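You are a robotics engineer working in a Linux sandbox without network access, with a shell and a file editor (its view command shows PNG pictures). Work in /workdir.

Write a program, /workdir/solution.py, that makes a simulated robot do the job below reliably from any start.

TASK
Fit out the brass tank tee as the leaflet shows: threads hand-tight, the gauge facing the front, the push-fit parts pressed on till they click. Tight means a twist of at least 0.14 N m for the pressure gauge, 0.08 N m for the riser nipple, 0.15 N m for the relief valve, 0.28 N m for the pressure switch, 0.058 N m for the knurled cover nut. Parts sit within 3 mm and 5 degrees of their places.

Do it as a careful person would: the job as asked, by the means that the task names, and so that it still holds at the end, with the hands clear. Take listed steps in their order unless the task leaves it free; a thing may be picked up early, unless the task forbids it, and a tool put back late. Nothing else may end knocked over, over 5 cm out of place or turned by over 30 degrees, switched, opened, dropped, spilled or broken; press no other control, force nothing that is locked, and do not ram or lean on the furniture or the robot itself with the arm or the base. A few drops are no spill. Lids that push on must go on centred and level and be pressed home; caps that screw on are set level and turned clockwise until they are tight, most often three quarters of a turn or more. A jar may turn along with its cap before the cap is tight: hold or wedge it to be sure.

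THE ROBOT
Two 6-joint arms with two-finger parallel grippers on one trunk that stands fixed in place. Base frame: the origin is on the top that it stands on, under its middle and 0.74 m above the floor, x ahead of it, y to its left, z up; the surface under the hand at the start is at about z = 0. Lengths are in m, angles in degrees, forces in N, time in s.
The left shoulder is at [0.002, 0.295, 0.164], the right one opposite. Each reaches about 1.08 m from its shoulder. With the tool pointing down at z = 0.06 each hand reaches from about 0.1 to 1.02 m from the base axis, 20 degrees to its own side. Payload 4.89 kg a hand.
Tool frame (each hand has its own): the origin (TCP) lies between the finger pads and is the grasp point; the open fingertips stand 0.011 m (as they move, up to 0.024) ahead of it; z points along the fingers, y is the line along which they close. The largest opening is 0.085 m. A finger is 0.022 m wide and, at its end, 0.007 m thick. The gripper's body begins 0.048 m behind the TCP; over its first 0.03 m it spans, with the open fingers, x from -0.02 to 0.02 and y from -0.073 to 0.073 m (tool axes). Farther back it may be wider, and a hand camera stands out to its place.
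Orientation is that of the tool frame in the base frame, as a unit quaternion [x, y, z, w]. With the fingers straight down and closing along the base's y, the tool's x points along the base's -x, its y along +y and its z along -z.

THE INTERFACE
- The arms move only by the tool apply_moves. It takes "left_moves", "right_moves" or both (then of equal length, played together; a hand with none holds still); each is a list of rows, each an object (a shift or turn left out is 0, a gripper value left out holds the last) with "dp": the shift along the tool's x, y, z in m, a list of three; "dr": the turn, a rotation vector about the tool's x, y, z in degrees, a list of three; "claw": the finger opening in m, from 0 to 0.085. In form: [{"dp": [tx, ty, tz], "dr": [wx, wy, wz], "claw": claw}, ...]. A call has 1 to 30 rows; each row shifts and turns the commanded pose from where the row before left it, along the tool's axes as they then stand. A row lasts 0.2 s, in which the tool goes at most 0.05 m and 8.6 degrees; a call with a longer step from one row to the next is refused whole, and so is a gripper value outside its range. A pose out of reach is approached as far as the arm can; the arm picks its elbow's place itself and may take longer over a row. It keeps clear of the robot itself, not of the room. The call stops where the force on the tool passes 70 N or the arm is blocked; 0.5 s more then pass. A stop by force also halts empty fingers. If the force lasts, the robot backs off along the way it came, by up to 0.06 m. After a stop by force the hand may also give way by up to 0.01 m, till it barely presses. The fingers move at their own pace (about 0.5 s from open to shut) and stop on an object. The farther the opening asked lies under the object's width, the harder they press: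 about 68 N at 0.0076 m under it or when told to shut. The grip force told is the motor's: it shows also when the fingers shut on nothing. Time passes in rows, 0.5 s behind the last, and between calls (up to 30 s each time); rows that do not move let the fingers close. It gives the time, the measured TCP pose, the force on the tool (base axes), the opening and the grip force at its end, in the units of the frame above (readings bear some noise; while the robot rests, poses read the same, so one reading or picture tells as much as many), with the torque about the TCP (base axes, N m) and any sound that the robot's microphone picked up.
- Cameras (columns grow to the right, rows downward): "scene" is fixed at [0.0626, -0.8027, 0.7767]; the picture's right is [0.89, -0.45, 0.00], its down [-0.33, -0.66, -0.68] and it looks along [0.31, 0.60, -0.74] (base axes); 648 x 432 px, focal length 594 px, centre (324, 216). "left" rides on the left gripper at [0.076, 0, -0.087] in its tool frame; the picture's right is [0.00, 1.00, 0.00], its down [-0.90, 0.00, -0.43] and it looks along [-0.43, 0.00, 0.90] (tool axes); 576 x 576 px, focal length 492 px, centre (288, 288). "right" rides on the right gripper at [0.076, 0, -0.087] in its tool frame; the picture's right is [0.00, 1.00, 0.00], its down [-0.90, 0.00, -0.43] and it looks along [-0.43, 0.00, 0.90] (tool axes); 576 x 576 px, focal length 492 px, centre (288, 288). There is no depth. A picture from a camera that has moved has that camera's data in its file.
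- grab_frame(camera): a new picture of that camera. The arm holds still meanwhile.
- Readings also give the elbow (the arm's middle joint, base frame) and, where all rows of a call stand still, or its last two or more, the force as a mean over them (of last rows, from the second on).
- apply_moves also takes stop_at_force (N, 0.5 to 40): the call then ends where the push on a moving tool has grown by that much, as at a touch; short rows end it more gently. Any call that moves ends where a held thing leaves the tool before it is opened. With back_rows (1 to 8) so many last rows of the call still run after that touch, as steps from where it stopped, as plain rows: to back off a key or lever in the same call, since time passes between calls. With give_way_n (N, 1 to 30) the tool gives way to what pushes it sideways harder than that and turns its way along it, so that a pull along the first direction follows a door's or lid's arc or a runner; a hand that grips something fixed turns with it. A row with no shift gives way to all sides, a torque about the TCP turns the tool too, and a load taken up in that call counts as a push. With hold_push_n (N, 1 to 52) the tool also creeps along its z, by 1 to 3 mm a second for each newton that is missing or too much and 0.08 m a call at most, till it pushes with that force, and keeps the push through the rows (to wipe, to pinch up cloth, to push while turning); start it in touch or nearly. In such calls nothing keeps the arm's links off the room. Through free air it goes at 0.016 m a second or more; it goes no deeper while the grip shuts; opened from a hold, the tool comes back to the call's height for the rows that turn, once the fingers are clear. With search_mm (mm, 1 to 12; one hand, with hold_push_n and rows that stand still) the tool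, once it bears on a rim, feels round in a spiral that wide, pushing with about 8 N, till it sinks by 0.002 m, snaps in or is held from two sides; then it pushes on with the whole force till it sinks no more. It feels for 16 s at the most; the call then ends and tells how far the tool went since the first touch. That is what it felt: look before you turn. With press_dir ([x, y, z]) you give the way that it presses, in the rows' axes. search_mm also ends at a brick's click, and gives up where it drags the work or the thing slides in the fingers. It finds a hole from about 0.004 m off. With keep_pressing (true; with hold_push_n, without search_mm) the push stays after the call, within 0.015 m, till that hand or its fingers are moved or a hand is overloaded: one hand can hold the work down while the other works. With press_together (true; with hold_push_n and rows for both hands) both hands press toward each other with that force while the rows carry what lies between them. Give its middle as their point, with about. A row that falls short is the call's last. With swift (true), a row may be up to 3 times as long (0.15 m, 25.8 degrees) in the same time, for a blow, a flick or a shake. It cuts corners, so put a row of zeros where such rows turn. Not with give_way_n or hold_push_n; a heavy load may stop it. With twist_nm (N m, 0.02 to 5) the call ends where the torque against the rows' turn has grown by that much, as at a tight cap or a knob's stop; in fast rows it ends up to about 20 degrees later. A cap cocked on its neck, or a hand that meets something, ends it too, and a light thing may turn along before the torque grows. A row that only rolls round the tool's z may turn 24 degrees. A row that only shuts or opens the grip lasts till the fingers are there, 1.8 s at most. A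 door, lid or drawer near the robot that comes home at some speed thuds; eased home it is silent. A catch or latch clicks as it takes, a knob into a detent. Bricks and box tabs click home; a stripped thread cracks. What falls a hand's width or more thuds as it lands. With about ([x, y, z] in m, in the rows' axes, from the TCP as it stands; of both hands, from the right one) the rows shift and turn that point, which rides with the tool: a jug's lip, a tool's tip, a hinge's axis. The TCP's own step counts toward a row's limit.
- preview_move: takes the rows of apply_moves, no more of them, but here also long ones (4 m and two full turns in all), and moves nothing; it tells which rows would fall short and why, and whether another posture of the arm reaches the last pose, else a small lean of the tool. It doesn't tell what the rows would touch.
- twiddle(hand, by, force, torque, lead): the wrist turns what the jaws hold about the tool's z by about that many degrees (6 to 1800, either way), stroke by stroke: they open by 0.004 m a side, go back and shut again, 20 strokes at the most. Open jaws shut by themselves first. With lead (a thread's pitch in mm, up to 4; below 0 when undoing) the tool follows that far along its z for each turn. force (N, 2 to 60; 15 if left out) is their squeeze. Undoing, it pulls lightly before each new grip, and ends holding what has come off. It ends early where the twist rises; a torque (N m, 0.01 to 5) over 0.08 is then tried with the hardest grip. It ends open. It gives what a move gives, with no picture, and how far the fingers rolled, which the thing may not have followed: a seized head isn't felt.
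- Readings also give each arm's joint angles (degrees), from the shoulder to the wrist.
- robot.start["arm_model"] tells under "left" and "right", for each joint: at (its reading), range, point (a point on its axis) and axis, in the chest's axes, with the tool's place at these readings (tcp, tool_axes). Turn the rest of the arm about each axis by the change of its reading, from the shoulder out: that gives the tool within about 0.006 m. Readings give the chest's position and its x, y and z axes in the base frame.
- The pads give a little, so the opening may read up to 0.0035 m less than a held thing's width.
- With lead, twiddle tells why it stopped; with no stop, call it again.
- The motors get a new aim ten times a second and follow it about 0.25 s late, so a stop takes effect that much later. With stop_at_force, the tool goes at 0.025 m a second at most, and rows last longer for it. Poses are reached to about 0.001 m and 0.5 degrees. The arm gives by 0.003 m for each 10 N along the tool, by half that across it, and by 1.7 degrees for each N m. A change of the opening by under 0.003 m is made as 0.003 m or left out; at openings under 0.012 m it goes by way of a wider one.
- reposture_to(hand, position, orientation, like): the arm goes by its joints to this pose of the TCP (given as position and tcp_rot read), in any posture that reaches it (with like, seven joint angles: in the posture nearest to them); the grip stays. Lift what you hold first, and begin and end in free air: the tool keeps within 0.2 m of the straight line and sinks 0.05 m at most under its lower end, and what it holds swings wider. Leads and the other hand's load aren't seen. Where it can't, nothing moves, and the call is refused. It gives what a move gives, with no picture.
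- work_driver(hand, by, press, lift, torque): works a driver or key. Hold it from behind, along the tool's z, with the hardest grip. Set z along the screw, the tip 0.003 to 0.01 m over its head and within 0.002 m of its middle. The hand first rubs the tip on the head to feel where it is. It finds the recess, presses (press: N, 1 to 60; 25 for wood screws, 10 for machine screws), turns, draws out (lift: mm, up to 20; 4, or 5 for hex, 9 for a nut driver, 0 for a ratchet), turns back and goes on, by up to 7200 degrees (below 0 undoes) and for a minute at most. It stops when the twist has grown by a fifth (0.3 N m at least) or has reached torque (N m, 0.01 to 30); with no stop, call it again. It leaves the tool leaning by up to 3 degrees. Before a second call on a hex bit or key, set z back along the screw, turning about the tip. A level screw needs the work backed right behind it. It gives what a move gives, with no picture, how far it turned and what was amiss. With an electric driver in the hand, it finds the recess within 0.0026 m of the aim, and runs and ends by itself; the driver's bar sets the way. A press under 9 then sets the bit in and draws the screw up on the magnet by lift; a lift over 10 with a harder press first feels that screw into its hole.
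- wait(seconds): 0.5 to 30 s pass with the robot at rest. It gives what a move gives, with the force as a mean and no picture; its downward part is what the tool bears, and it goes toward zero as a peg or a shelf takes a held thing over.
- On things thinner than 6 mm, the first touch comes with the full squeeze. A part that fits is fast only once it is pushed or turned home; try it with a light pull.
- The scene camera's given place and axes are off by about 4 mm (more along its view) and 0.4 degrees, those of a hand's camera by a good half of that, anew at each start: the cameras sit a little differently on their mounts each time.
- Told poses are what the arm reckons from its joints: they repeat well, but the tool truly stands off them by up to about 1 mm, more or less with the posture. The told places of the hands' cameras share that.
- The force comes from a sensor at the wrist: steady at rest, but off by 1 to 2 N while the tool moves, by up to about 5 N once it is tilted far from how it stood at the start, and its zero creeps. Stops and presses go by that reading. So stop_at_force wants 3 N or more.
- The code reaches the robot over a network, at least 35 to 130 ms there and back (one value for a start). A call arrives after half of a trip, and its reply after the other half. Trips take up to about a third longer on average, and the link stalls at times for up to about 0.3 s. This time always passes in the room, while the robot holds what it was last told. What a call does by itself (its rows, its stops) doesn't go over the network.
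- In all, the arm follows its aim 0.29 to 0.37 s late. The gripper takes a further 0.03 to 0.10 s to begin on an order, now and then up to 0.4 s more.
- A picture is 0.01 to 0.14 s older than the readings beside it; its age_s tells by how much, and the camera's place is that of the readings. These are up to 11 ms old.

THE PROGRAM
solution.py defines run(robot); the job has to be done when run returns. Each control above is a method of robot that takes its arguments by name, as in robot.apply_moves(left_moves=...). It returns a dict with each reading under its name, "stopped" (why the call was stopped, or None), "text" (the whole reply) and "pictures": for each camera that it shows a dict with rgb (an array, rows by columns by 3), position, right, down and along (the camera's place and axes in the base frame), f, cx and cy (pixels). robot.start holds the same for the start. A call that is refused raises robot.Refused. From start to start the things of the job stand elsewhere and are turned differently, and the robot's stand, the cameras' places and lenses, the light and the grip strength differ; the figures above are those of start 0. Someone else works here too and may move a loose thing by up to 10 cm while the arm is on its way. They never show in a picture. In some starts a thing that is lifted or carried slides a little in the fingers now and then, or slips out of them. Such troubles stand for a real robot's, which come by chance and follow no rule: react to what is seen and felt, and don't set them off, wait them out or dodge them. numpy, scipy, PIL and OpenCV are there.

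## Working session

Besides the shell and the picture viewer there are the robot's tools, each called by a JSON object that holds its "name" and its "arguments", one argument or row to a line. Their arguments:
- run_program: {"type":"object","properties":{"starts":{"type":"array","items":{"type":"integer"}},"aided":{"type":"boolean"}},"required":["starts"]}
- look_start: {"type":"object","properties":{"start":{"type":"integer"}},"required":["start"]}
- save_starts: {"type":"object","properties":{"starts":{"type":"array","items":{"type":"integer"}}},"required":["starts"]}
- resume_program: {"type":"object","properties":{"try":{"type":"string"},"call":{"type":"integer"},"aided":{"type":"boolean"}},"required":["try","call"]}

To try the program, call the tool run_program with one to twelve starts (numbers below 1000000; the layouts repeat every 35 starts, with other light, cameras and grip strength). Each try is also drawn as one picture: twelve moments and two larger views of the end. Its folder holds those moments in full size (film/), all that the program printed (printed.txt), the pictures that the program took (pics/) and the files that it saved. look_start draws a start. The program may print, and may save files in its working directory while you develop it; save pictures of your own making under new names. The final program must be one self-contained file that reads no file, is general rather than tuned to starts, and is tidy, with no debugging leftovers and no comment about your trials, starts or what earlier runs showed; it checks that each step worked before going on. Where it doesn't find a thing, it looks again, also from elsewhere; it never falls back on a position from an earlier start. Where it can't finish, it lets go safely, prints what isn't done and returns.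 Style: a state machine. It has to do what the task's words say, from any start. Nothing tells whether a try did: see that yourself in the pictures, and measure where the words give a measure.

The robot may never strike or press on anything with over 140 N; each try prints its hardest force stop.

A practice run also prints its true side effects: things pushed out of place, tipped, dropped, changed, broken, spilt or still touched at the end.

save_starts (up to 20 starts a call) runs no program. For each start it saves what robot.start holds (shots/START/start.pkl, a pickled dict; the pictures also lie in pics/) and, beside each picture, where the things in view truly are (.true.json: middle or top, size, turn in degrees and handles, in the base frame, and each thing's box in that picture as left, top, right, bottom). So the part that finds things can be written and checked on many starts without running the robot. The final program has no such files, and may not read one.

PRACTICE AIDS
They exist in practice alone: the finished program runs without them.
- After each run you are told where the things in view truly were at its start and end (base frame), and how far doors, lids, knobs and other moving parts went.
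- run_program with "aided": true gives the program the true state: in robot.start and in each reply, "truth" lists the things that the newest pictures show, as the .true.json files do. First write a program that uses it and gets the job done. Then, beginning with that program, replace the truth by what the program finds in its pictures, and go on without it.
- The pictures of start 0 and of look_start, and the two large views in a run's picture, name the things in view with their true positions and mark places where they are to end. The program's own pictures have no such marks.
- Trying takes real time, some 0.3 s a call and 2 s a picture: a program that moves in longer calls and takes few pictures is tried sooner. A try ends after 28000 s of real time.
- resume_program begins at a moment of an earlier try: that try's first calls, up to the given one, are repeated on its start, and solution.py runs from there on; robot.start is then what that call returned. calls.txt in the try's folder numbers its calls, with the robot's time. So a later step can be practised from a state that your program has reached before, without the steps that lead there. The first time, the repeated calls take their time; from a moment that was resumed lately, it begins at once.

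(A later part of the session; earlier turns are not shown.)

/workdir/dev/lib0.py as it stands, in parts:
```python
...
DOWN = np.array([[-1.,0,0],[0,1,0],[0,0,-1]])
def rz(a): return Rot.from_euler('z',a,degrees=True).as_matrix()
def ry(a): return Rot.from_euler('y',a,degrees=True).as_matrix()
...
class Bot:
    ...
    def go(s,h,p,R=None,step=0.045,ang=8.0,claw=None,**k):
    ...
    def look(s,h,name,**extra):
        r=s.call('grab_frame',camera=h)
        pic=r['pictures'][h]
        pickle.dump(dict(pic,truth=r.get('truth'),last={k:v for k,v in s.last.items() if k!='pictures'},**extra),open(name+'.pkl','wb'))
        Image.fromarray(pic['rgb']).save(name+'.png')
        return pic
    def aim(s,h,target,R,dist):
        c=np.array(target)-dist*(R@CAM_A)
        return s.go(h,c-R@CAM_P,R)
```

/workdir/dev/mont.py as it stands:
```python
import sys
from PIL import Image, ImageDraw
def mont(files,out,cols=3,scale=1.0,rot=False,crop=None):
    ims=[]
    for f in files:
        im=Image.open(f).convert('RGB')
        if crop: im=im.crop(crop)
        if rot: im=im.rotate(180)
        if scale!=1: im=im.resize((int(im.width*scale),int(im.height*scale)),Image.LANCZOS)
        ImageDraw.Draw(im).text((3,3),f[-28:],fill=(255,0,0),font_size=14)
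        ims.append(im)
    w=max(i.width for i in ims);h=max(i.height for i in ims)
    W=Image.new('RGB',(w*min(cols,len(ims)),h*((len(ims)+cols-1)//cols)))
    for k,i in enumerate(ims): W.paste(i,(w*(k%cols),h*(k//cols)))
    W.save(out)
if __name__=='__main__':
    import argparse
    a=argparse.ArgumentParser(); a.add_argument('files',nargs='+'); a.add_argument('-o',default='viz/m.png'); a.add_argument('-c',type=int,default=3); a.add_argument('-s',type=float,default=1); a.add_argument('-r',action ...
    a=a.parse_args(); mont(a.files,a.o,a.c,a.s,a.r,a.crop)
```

View /workdir/viz/m.png

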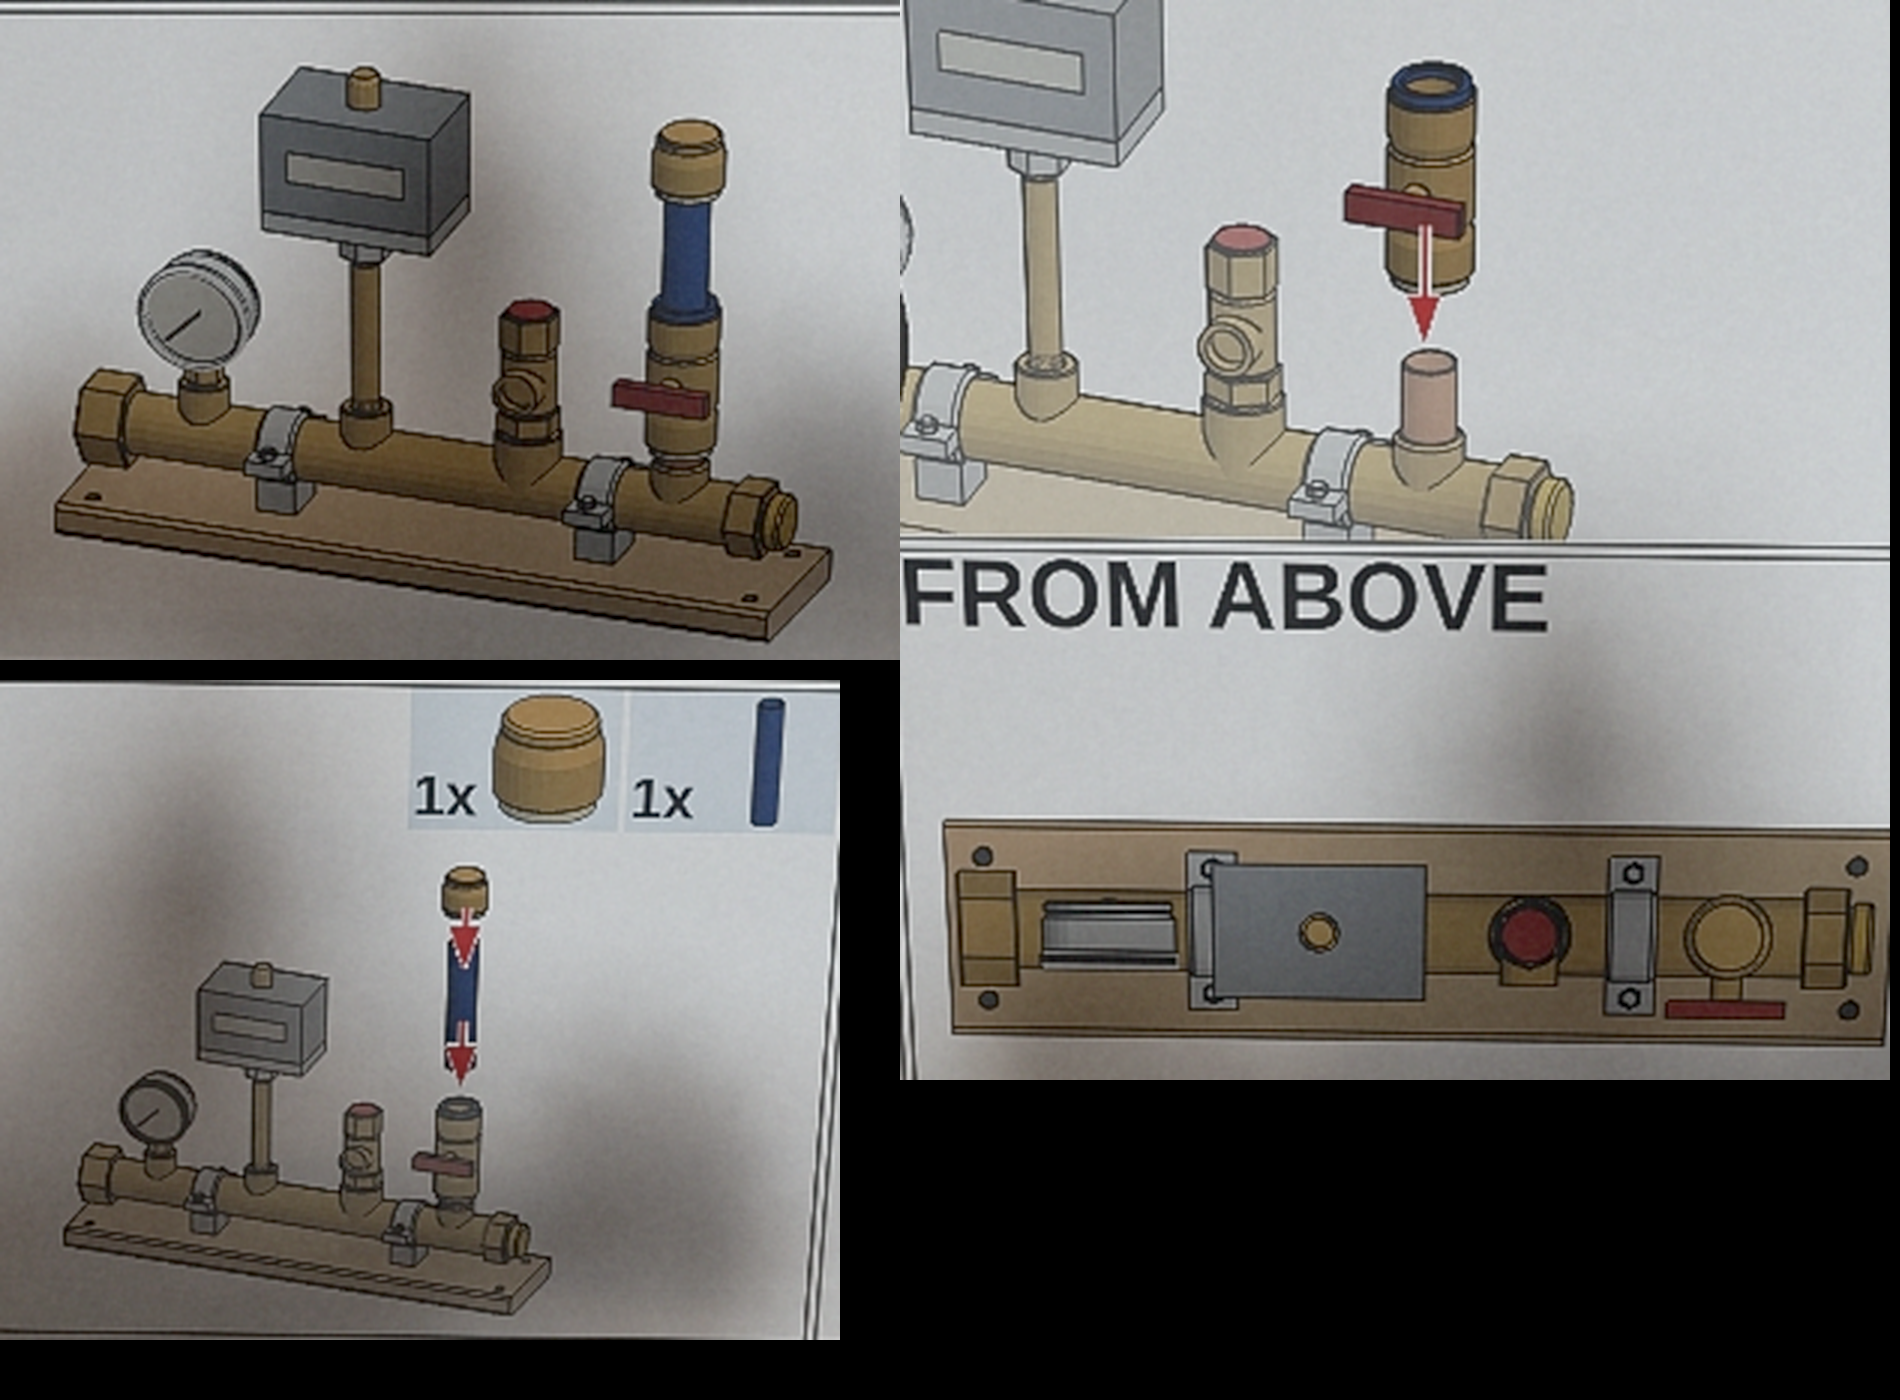

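View /workdir/viz/m2.png

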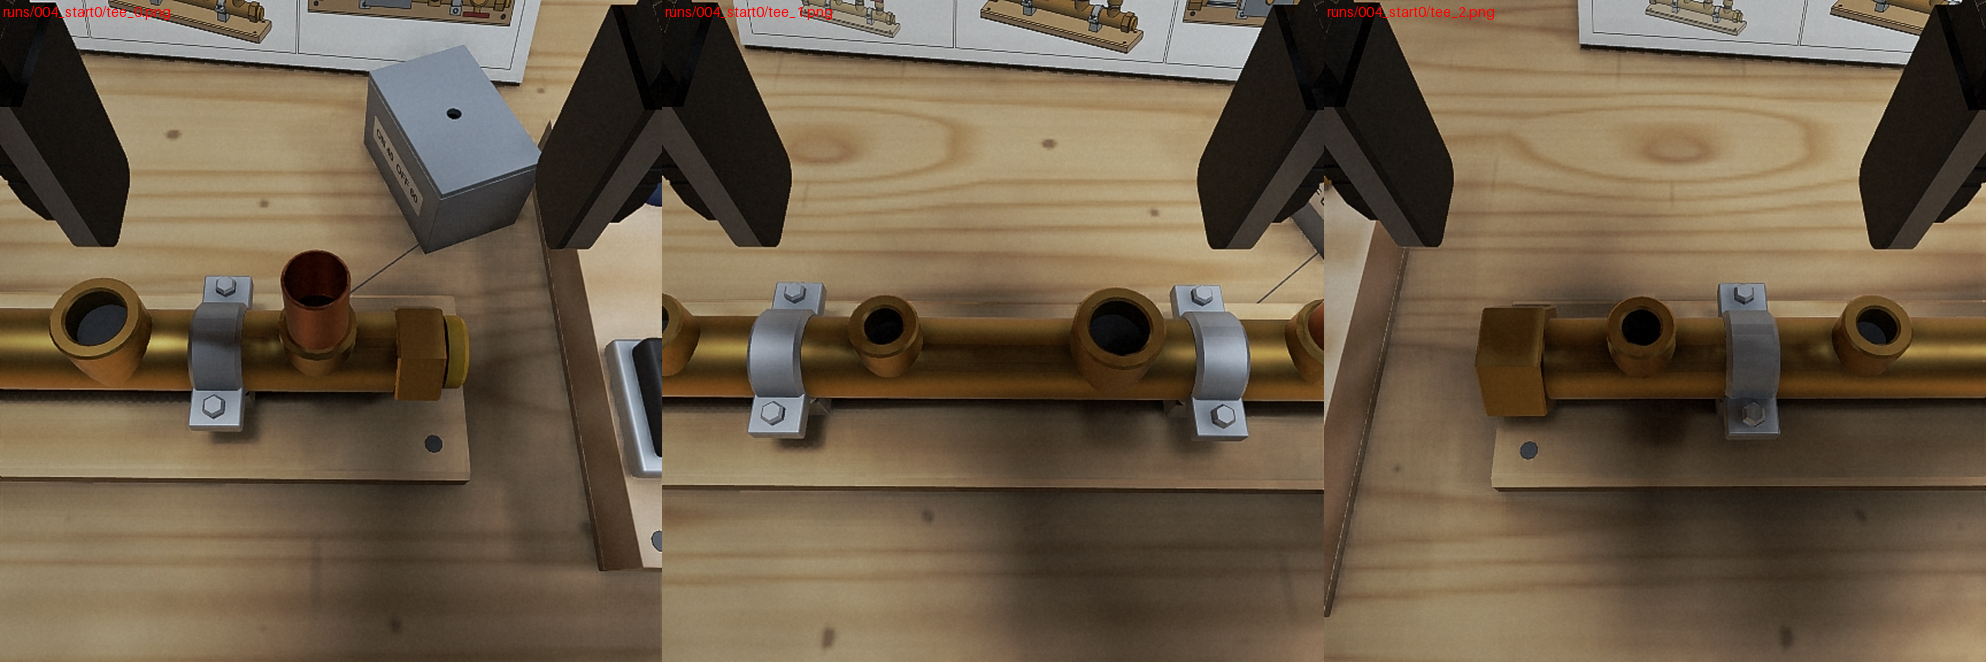

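View /workdir/viz/m1.png

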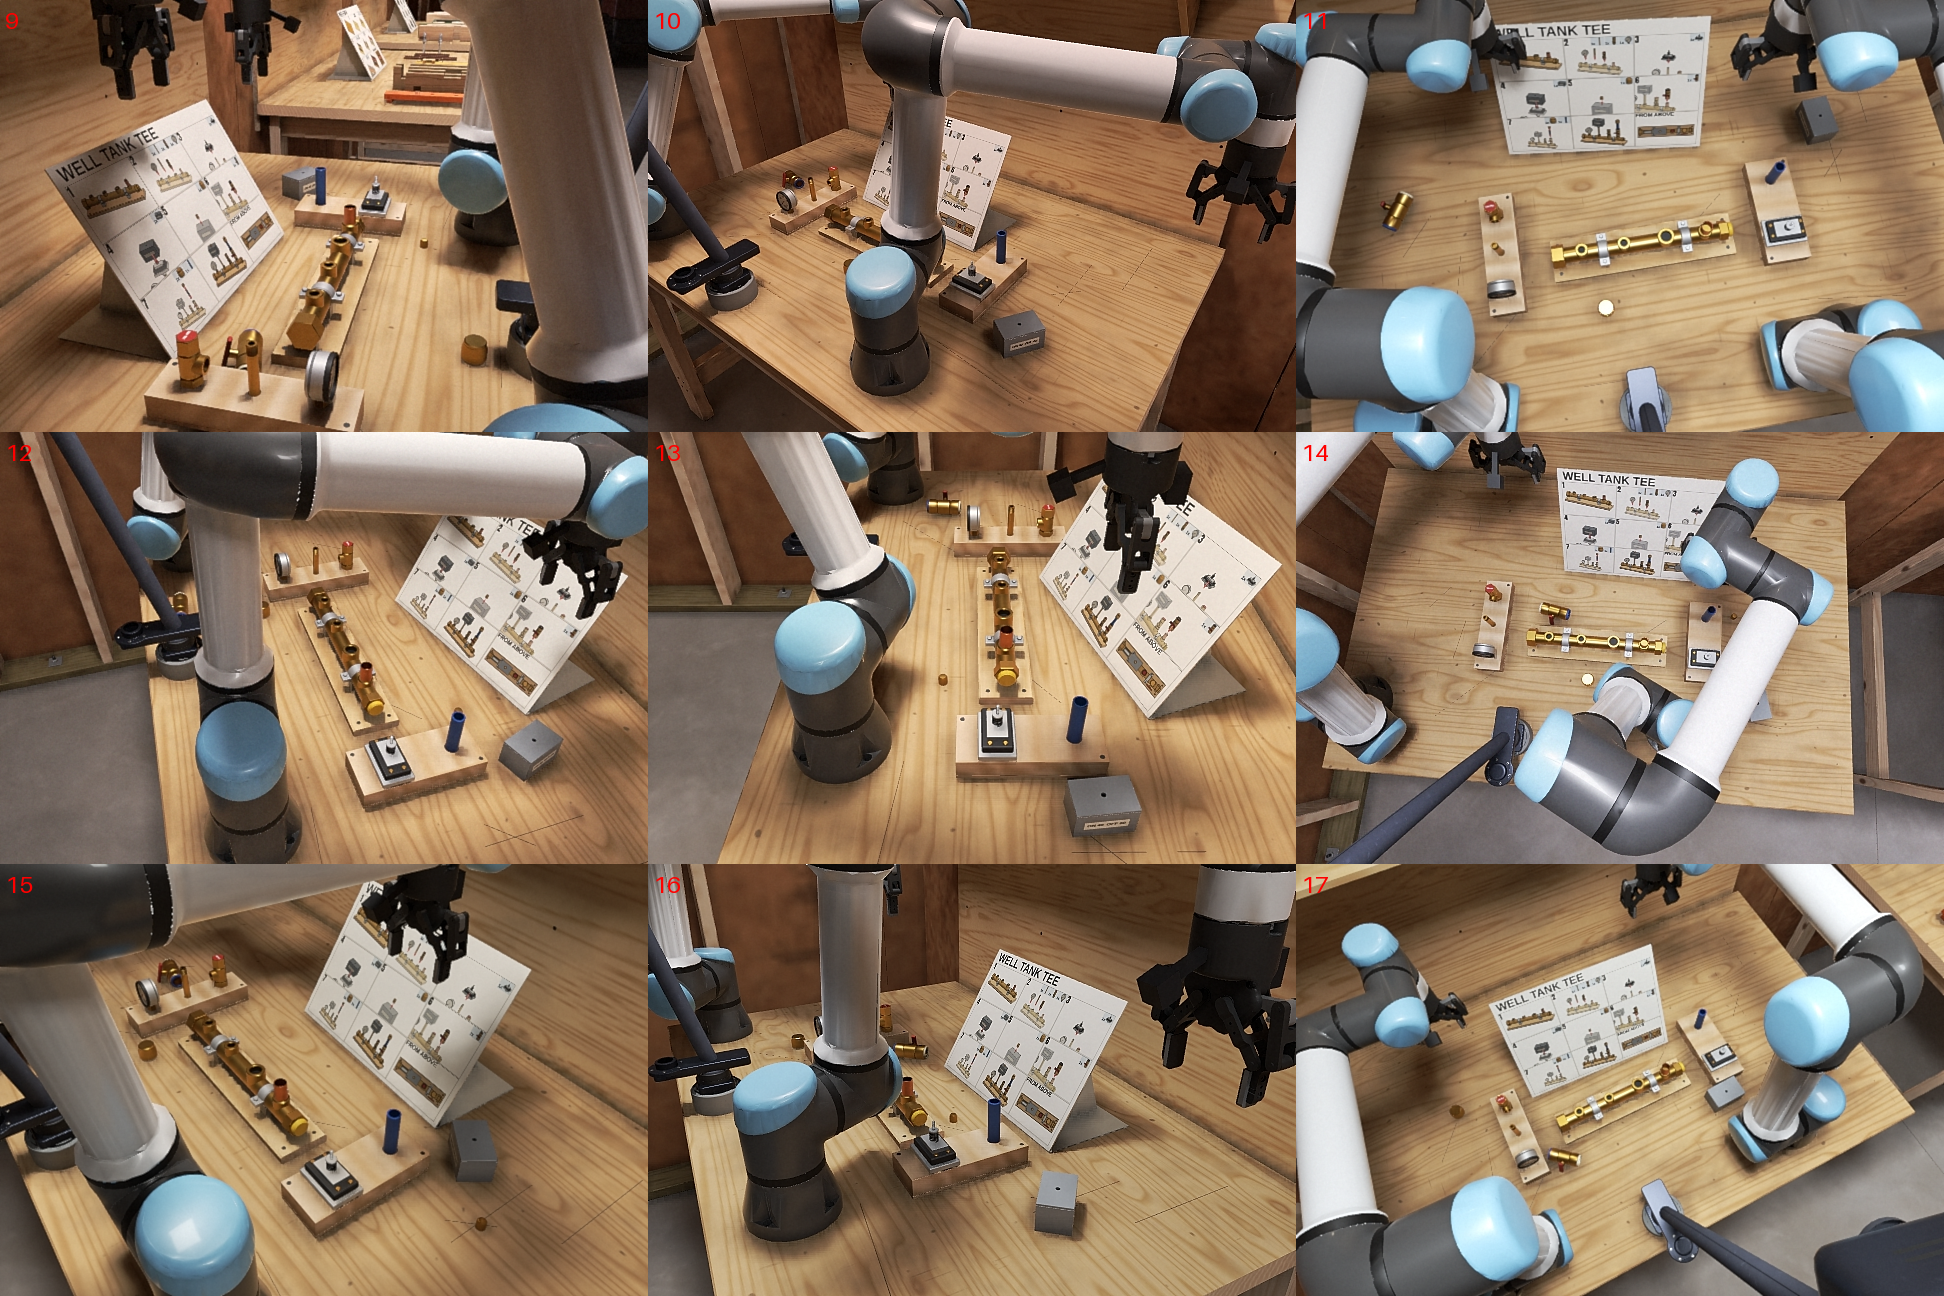

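View /workdir/viz/m3.png

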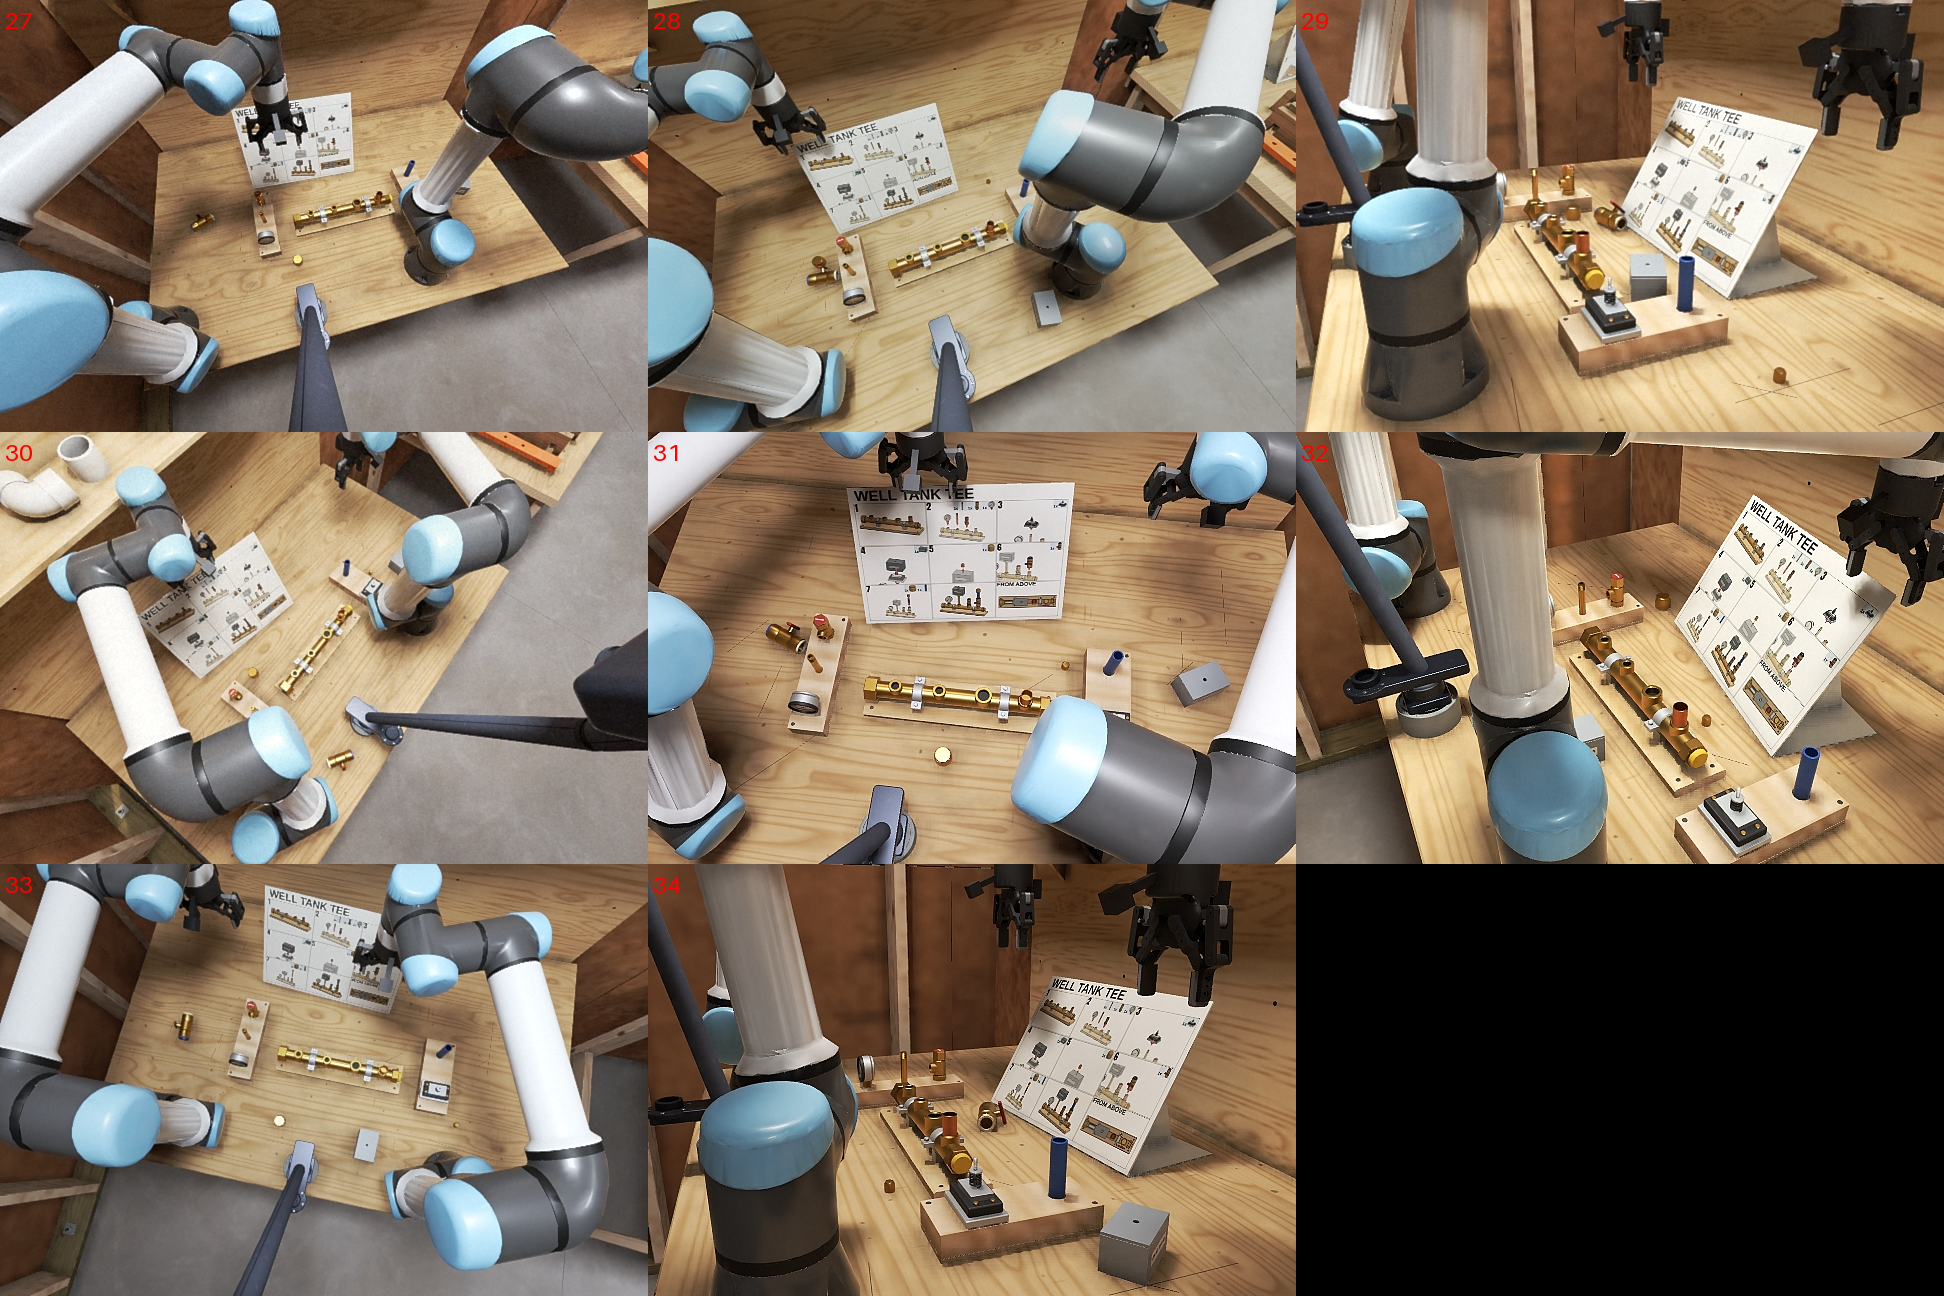

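```bash
python3 -m pip list 2>/dev/null | head -50; free -g; df -h /workdir | tail -1; which gcc g++
```

```text
               total        used        free      shared  buff/cache   available
Mem:               3           0           3           0           0           3
Swap:              0           0           0
/dev/vda        252G  1.6G   80G   2% /which: no gcc in (/usr/local/sbin:/usr/local/bin:/usr/sbin:/usr/bin:/sbin:/bin)
which: no g++ in (/usr/local/sbin:/usr/local/bin:/usr/sbin:/usr/bin:/sbin:/bin)
```

```bash
cd /workdir; cat > dev/e2.py <<'E'
def run(robot):
    b=Bot(robot)
    def view(h,name,t,yaw,pitch,d):
        R=rz(yaw)@ry(-pitch)@DOWN
        b.aim(h,t,R,d); b.look(h,name)
    b.go('right',[0.35,-0.55,0.35],DOWN)
    b.go('left',[0.3,0.2,0.35],DOWN)
    view('left','L0',[0.34,0.09,0.06],0,0,0.3)
    view('left','L1',[0.34,0.09,0.06],-90,0,0.3)
    view('left','L2',[0.266,0.09,0.07],-90,35,0.2)
    view('left','L3',[0.346,0.09,0.07],-90,35,0.2)
    view('left','L4',[0.423,0.09,0.07],-90,35,0.2)
    view('left','L5',[0.34,0.09,0.07],-90,45,0.3)
    b.go('left',[0.3,0.2,0.3],DOWN)
    view('left','L6',[0.266,0.09,0.07],0,35,0.2)
    b.go('left',[0.3,0.2,0.3],DOWN)
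    view('left','L7',[0.34,0.09,0.06],90,0,0.3)
    view('left','L8',[0.34,0.09,0.06],180-20,0,0.3)
    b.go('left',[0.3,0.2,0.3],rz(80)@DOWN)
    view('left','V0',[0.42,0.299,0.02],0,0,0.2)
    view('left','V1',[0.42,0.299,0.02],0,-25,0.2)
    view('left','V2',[0.42,0.299,0.02],-90,0,0.2)
    view('left','V3',[0.42,0.299,0.02],-90,30,0.18)
    view('left','V4',[0.42,0.299,0.02],0,30,0.18)
    view('left','V5',[0.42,0.299,0.02],90,10,0.2)
    b.go('left',[0.3,0.2,0.3],DOWN)
    b.go('left',[0.2,-0.05,0.3],rz(-90)@DOWN)
    view('left','C0',[0.136,-0.108,0.016],-90,0,0.17)
    view('left','C1',[0.136,-0.108,0.016],-120,30,0.17)
    b.go('left',[0.3,-0.05,0.3],rz(-90)@DOWN)
    for j,y in enumerate([-0.08,-0.2,-0.3]):
        view('left',f'T{j}a',[0.3,y,0.06],-90,0,0.25)
        view('left',f'T{j}b',[0.3,y,0.06],0,0,0.25)
        if j<2: view('left',f'T{j}c',[0.3,y,0.06],0,30,0.22)
        b.go('left',[0.3,y,0.25],DOWN)
        view('left',f'T{j}d',[0.3,y,0.06],90,0,0.25)
    b.go('left',[0.3,-0.1,0.3],DOWN)
    b.go('left',[0.35,0.25,0.3],DOWN)
    view('right','R0',[0.35,-0.49,0.06],0,0,0.3)
    view('right','R1',[0.35,-0.49,0.06],90,0,0.3)
    view('right','R2',[0.296,-0.49,0.07],90,0,0.2)
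    view('right','R3',[0.296,-0.49,0.07],90,40,0.2)
    view('right','R4',[0.411,-0.49,0.07],90,40,0.2)
    view('right','R5',[0.497,-0.492,0.01],90,30,0.15)
    b.go('right',[0.45,-0.55,0.25],rz(90)@DOWN)
    view('right','R6',[0.296,-0.49,0.07],150,35,0.2)
    b.go('right',[0.4,-0.5,0.3],rz(90)@DOWN)
    view('right','R7',[0.35,-0.49,0.06],-90,0,0.3)
    b.go('right',[0.4,-0.5,0.3],DOWN)
    for j,y in enumerate([-0.3,-0.2,-0.08]):
        view('right',f'U{j}a',[0.3,y,0.06],90,0,0.25)
        view('right',f'U{j}b',[0.3,y,0.06],0,0,0.25)
        view('right',f'U{j}d',[0.3,y,0.06],-80,0,0.25)
        b.go('right',[0.3,y,0.25],DOWN)
E
cat dev/lib0.py dev/e2.py > solution.py
```

```text
(no output)
```

{"name": "run_program", "arguments": {
  "starts": [0]
}}

```text
start 0: the program ran to its end; ended at 160 s after 109 calls; force stops 0; side effects: none; picture: runs/005_start0/film.png
truly, at the start (base frame, m): switch cover middle [0.445, -0.39, 0.026], turned 22.0 degrees; pressure gauge middle [0.266, 0.09, 0.067], turned -90.0 degrees; relief valve middle [0.423, 0.09, 0.067], turned -90.0 degrees; riser nipple middle [0.346, 0.09, 0.057], turned -90.0 degrees; pressure switch middle [0.296, -0.49, 0.064], turned -90.0 degrees; knurled cover nut middle [0.497, -0.492, 0.008], turned -83.0 degrees; push-fit ball valve middle [0.42, 0.299, 0.019], turned 95.0 degrees; blue pipe stub middle [0.411, -0.49, 0.061], turned -90.0 degrees; leaflet middle [0.635, -0.249, 0.133], turned -95.0 degrees
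truly, at the end (base frame, m): switch cover middle [0.445, -0.39, 0.026], turned 22.0 degrees; pressure gauge middle [0.266, 0.09, 0.067], turned -90.0 degrees; relief valve middle [0.423, 0.09, 0.067], turned -90.0 degrees; riser nipple middle [0.346, 0.09, 0.057], turned -90.0 degrees; pressure switch middle [0.296, -0.49, 0.064], turned -90.0 degrees; knurled cover nut middle [0.497, -0.492, 0.008], turned -83.0 degrees; push-fit ball valve middle [0.42, 0.299, 0.019], turned 95.0 degrees; blue pipe stub middle [0.411, -0.49, 0.061], turned -90.0 degrees; push-fit end cap middle [0.136, -0.108, 0.016], turned 101.0 degrees; leaflet middle [0.635, -0.249, 0.133], turned -95.0 degrees
3977 0.3157 0.0848] t: 42.4
left_position: [0.3977, 0.3157, 0.0848]
left_tcp_rot: [0.32, 0.91, -0.086, 0.248]
left_ft_force: [0.4, -0.4, 0.5]
left_moment: [0.06, 0.14, 0.06]
left_grip_width: 0.0851
left_grasp_force: 0.0
left_joint angles: [-26.8, -22.1, 0.0, 159.3, 150.9, 62.6, -62.2]
left_elbow: [-0.0801, 0.342, 0.558
short left [0.42   0.2727 0.1103] [0.3986 0.3153 0.0858] t: 43.5
left_position: [0.3986, 0.3153, 0.0858]
left_tcp_rot: [0.311, 0.914, -0.083, 0.245]
left_ft_force: [0.6, -0.2, -0.3]
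left_moment: [-0.01, 0.1, 0.03]
left_grip_width: 0.0851
left_grasp_force: 0.0
left_joint angles: [-26.0, -21.8, 0.0, 159.1, 151.6, 63.4, -60.2]
left_elbow: [-0.0788, 0.344, 0.
short left [ 0.3    -0.1682  0.1986] [ 0.301  -0.1217  0.1983] t: 68.8
left_position: [0.301, -0.1217, 0.1983]
left_tcp_rot: [0.875, -0.483, -0.002, -0.004]
left_ft_force: [-0.3, -0.2, -0.1]
left_moment: [0.0, -0.03, 0.01]
left_grip_width: 0.0851
left_grasp_force: 0.1
left_joint angles: [53.1, 15.1, 0.0, 94.8, 109.5, 90.3, 175.2]
left_elbow: [0.121, 0.327, 0.57
short left [ 0.2279 -0.2     0.1471] [ 0.2499 -0.2003  0.1748] t: 74.5
left_position: [0.2499, -0.2003, 0.1748]
left_tcp_rot: [0.0, 0.992, -0.003, 0.124]
left_ft_force: [0.6, 0.3, 0.7]
left_moment: [-0.03, 0.14, 0.01]
left_grip_width: 0.0851
left_grasp_force: 0.1
left_joint angles: [65.9, 22.2, 0.0, 91.7, 120.1, 102.9, 65.3]
left_elbow: [0.119, 0.271, 0.5578]
l
short left [ 0.3    -0.2682  0.1986] [ 0.3012 -0.2366  0.1984] t: 80.9
left_position: [0.3012, -0.2366, 0.1984]
left_tcp_rot: [0.852, -0.524, -0.004, 0.005]
left_ft_force: [-0.3, -0.2, 0.1]
left_moment: [0.03, -0.03, 0.02]
left_grip_width: 0.0851
left_grasp_force: 0.1
left_joint angles: [58.5, 29.0, 0.0, 75.0, 103.9, 89.3, 175.4]
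left_elbow: [0.162, 0.241, 0.53
short left [ 0.2682 -0.3     0.1986] [ 0.2723 -0.2918  0.1988] t: 84.7
left_position: [0.2723, -0.2918, 0.1988]
left_tcp_rot: [-0.13, 0.992, 0.003, 0.0]
left_ft_force: [0.1, 0.0, -0.3]
left_moment: [0.0, 0.03, 0.02]
left_grip_width: 0.0851
left_grasp_force: 0.0
left_joint angles: [63.0, 35.4, 0.0, 64.8, 99.9, 90.1, 78.0]
left_elbow: [0.165, 0.1979, 0.5109]
left
short right [ 0.3497 -0.521   0.1407] [ 0.3747 -0.5277  0.1673] t: 110.6
left_position: [0.3509, 0.2501, 0.2994]
left_tcp_rot: [-0.001, 1.0, 0.001, 0.0]
left_ft_force: [-0.1, -0.1, -0.1]
left_moment: [0.03, -0.01, 0.03]
left_grip_width: 0.0851
left_grasp_force: 0.0
left_joint angles: [6.9, -25.4, 0.0, 116.4, 90.9, 90.0, 7.0]
left_elbow: [-0.122, 0.435, 0.5481]
r
```

```bash
cd /workdir; grep -E "^short|STOP" runs/005_start0/printed.txt; python3 dev/mont.py runs/005_start0/L*.png -r
```

```text
short left [0.3901 0.0717 0.2437] [0.3799 0.066  0.243 ] t: 27.5
short left [0.3809 0.299  0.0845] [0.3977 0.3157 0.0848] t: 42.4
short left [0.42   0.2727 0.1103] [0.3986 0.3153 0.0858] t: 43.5
short left [ 0.3    -0.1682  0.1986] [ 0.301  -0.1217  0.1983] t: 68.8
short left [ 0.2279 -0.2     0.1471] [ 0.2499 -0.2003  0.1748] t: 74.5
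short left [ 0.3    -0.2682  0.1986] [ 0.3012 -0.2366  0.1984] t: 80.9
short left [ 0.2682 -0.3     0.1986] [ 0.2723 -0.2918  0.1988] t: 84.7
short right [ 0.3497 -0.521   0.1407] [ 0.3747 -0.5277  0.1673] t: 110.6
```

View /workdir/viz/m.png

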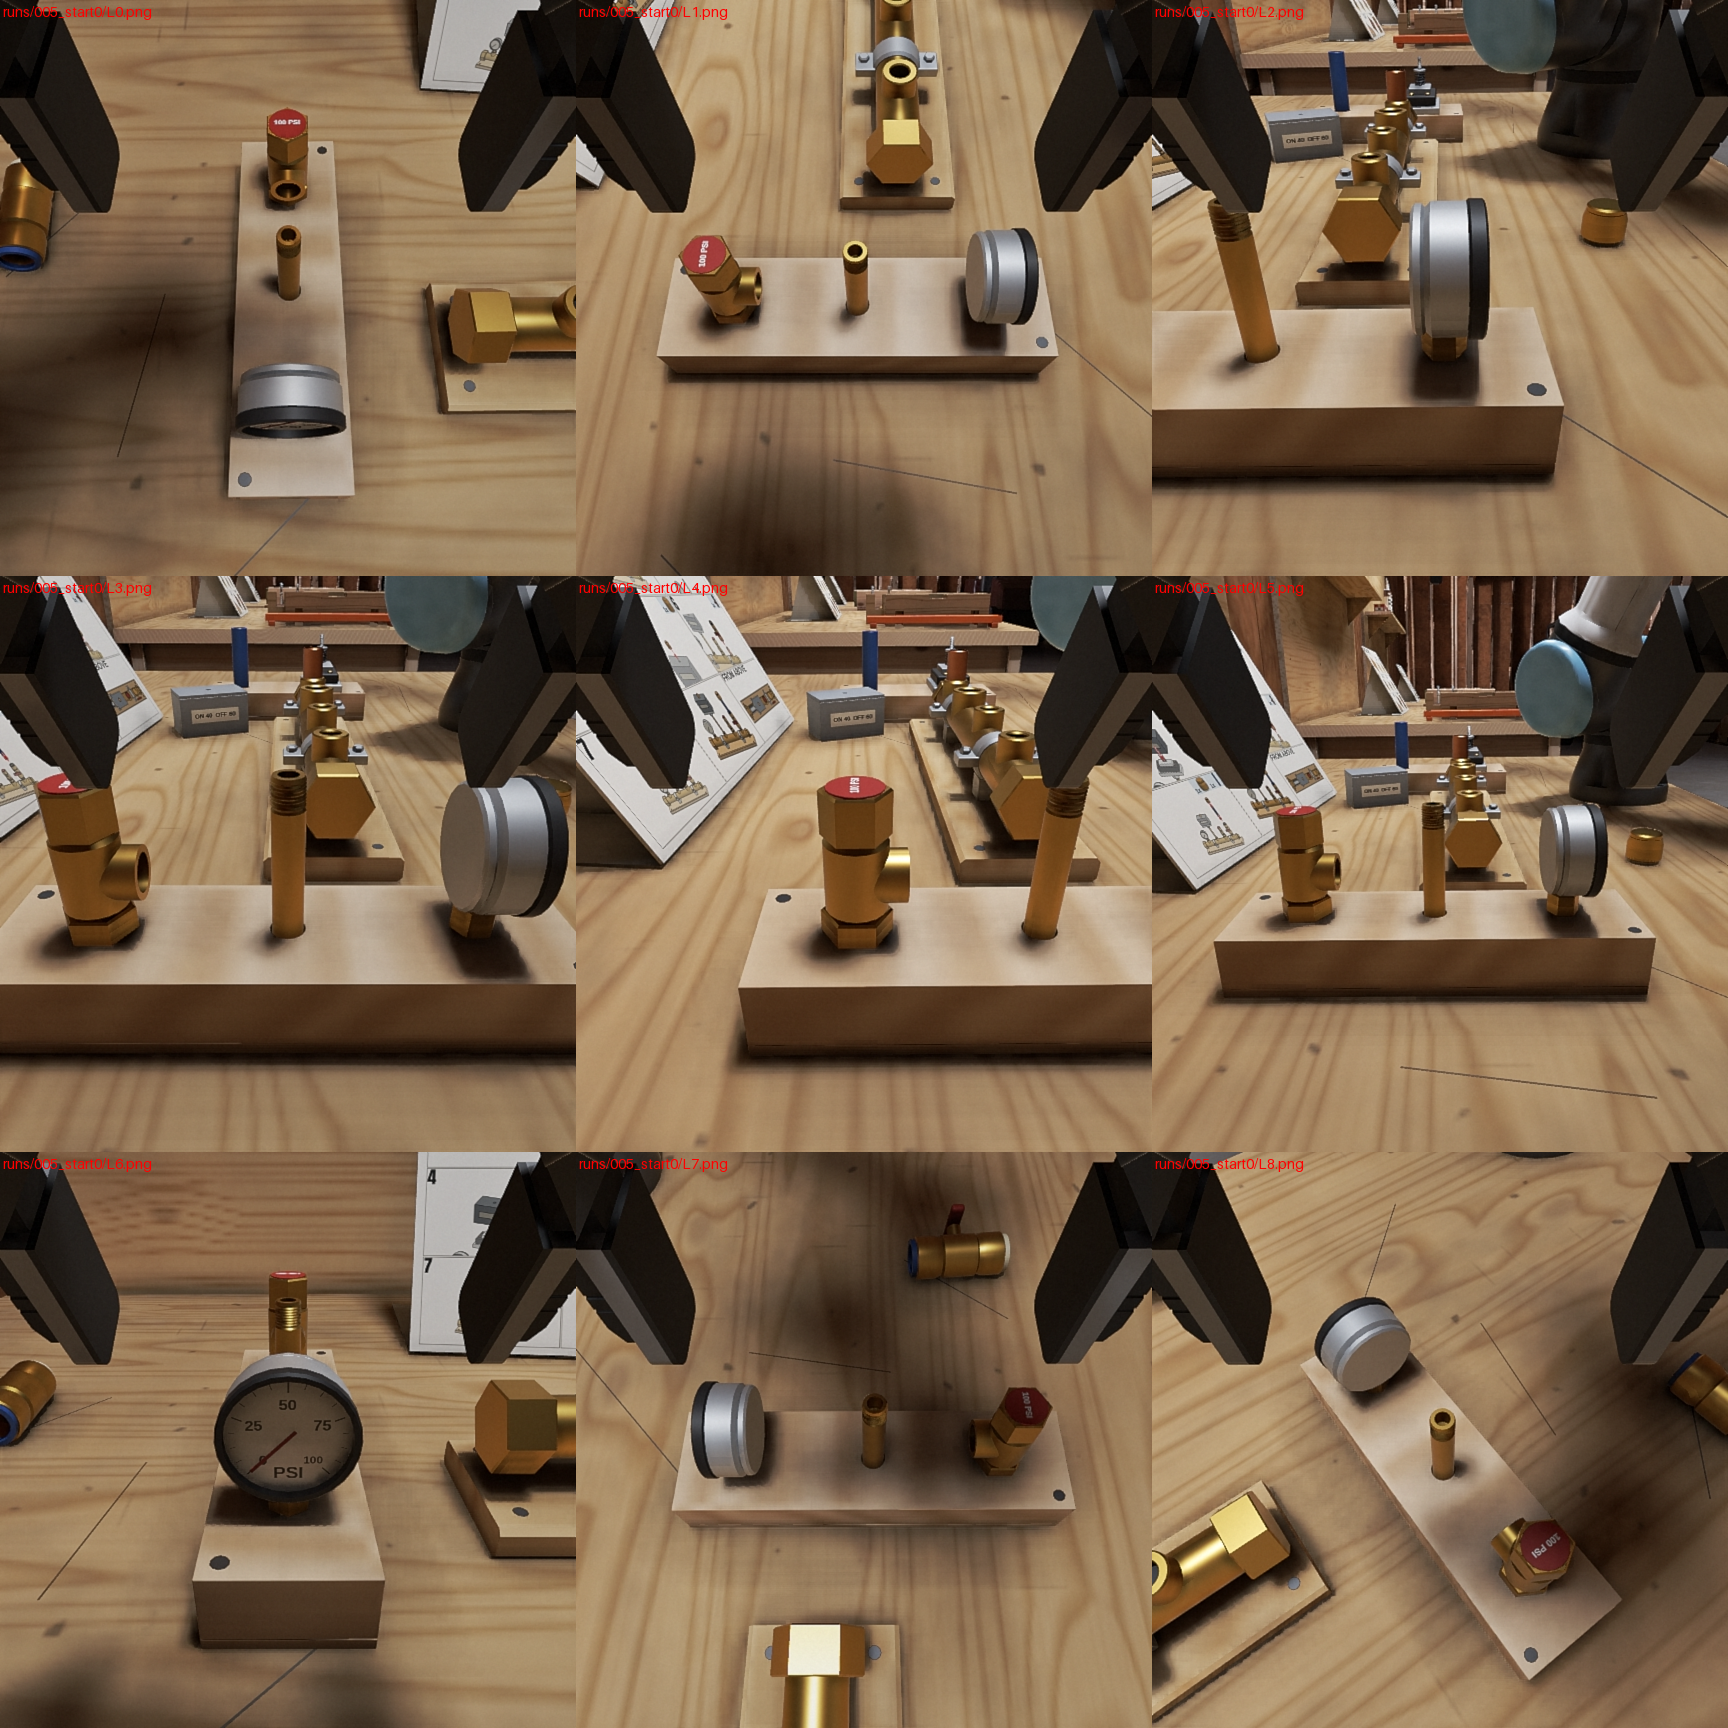

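```bash
cd /workdir; python3 dev/mont.py runs/005_start0/V[0-3].png runs/005_start0/V5.png runs/005_start0/C*.png runs/005_start0/R[1-5].png  -r -c 4 --crop 60 60 516 516
```

```text
(no output)
```

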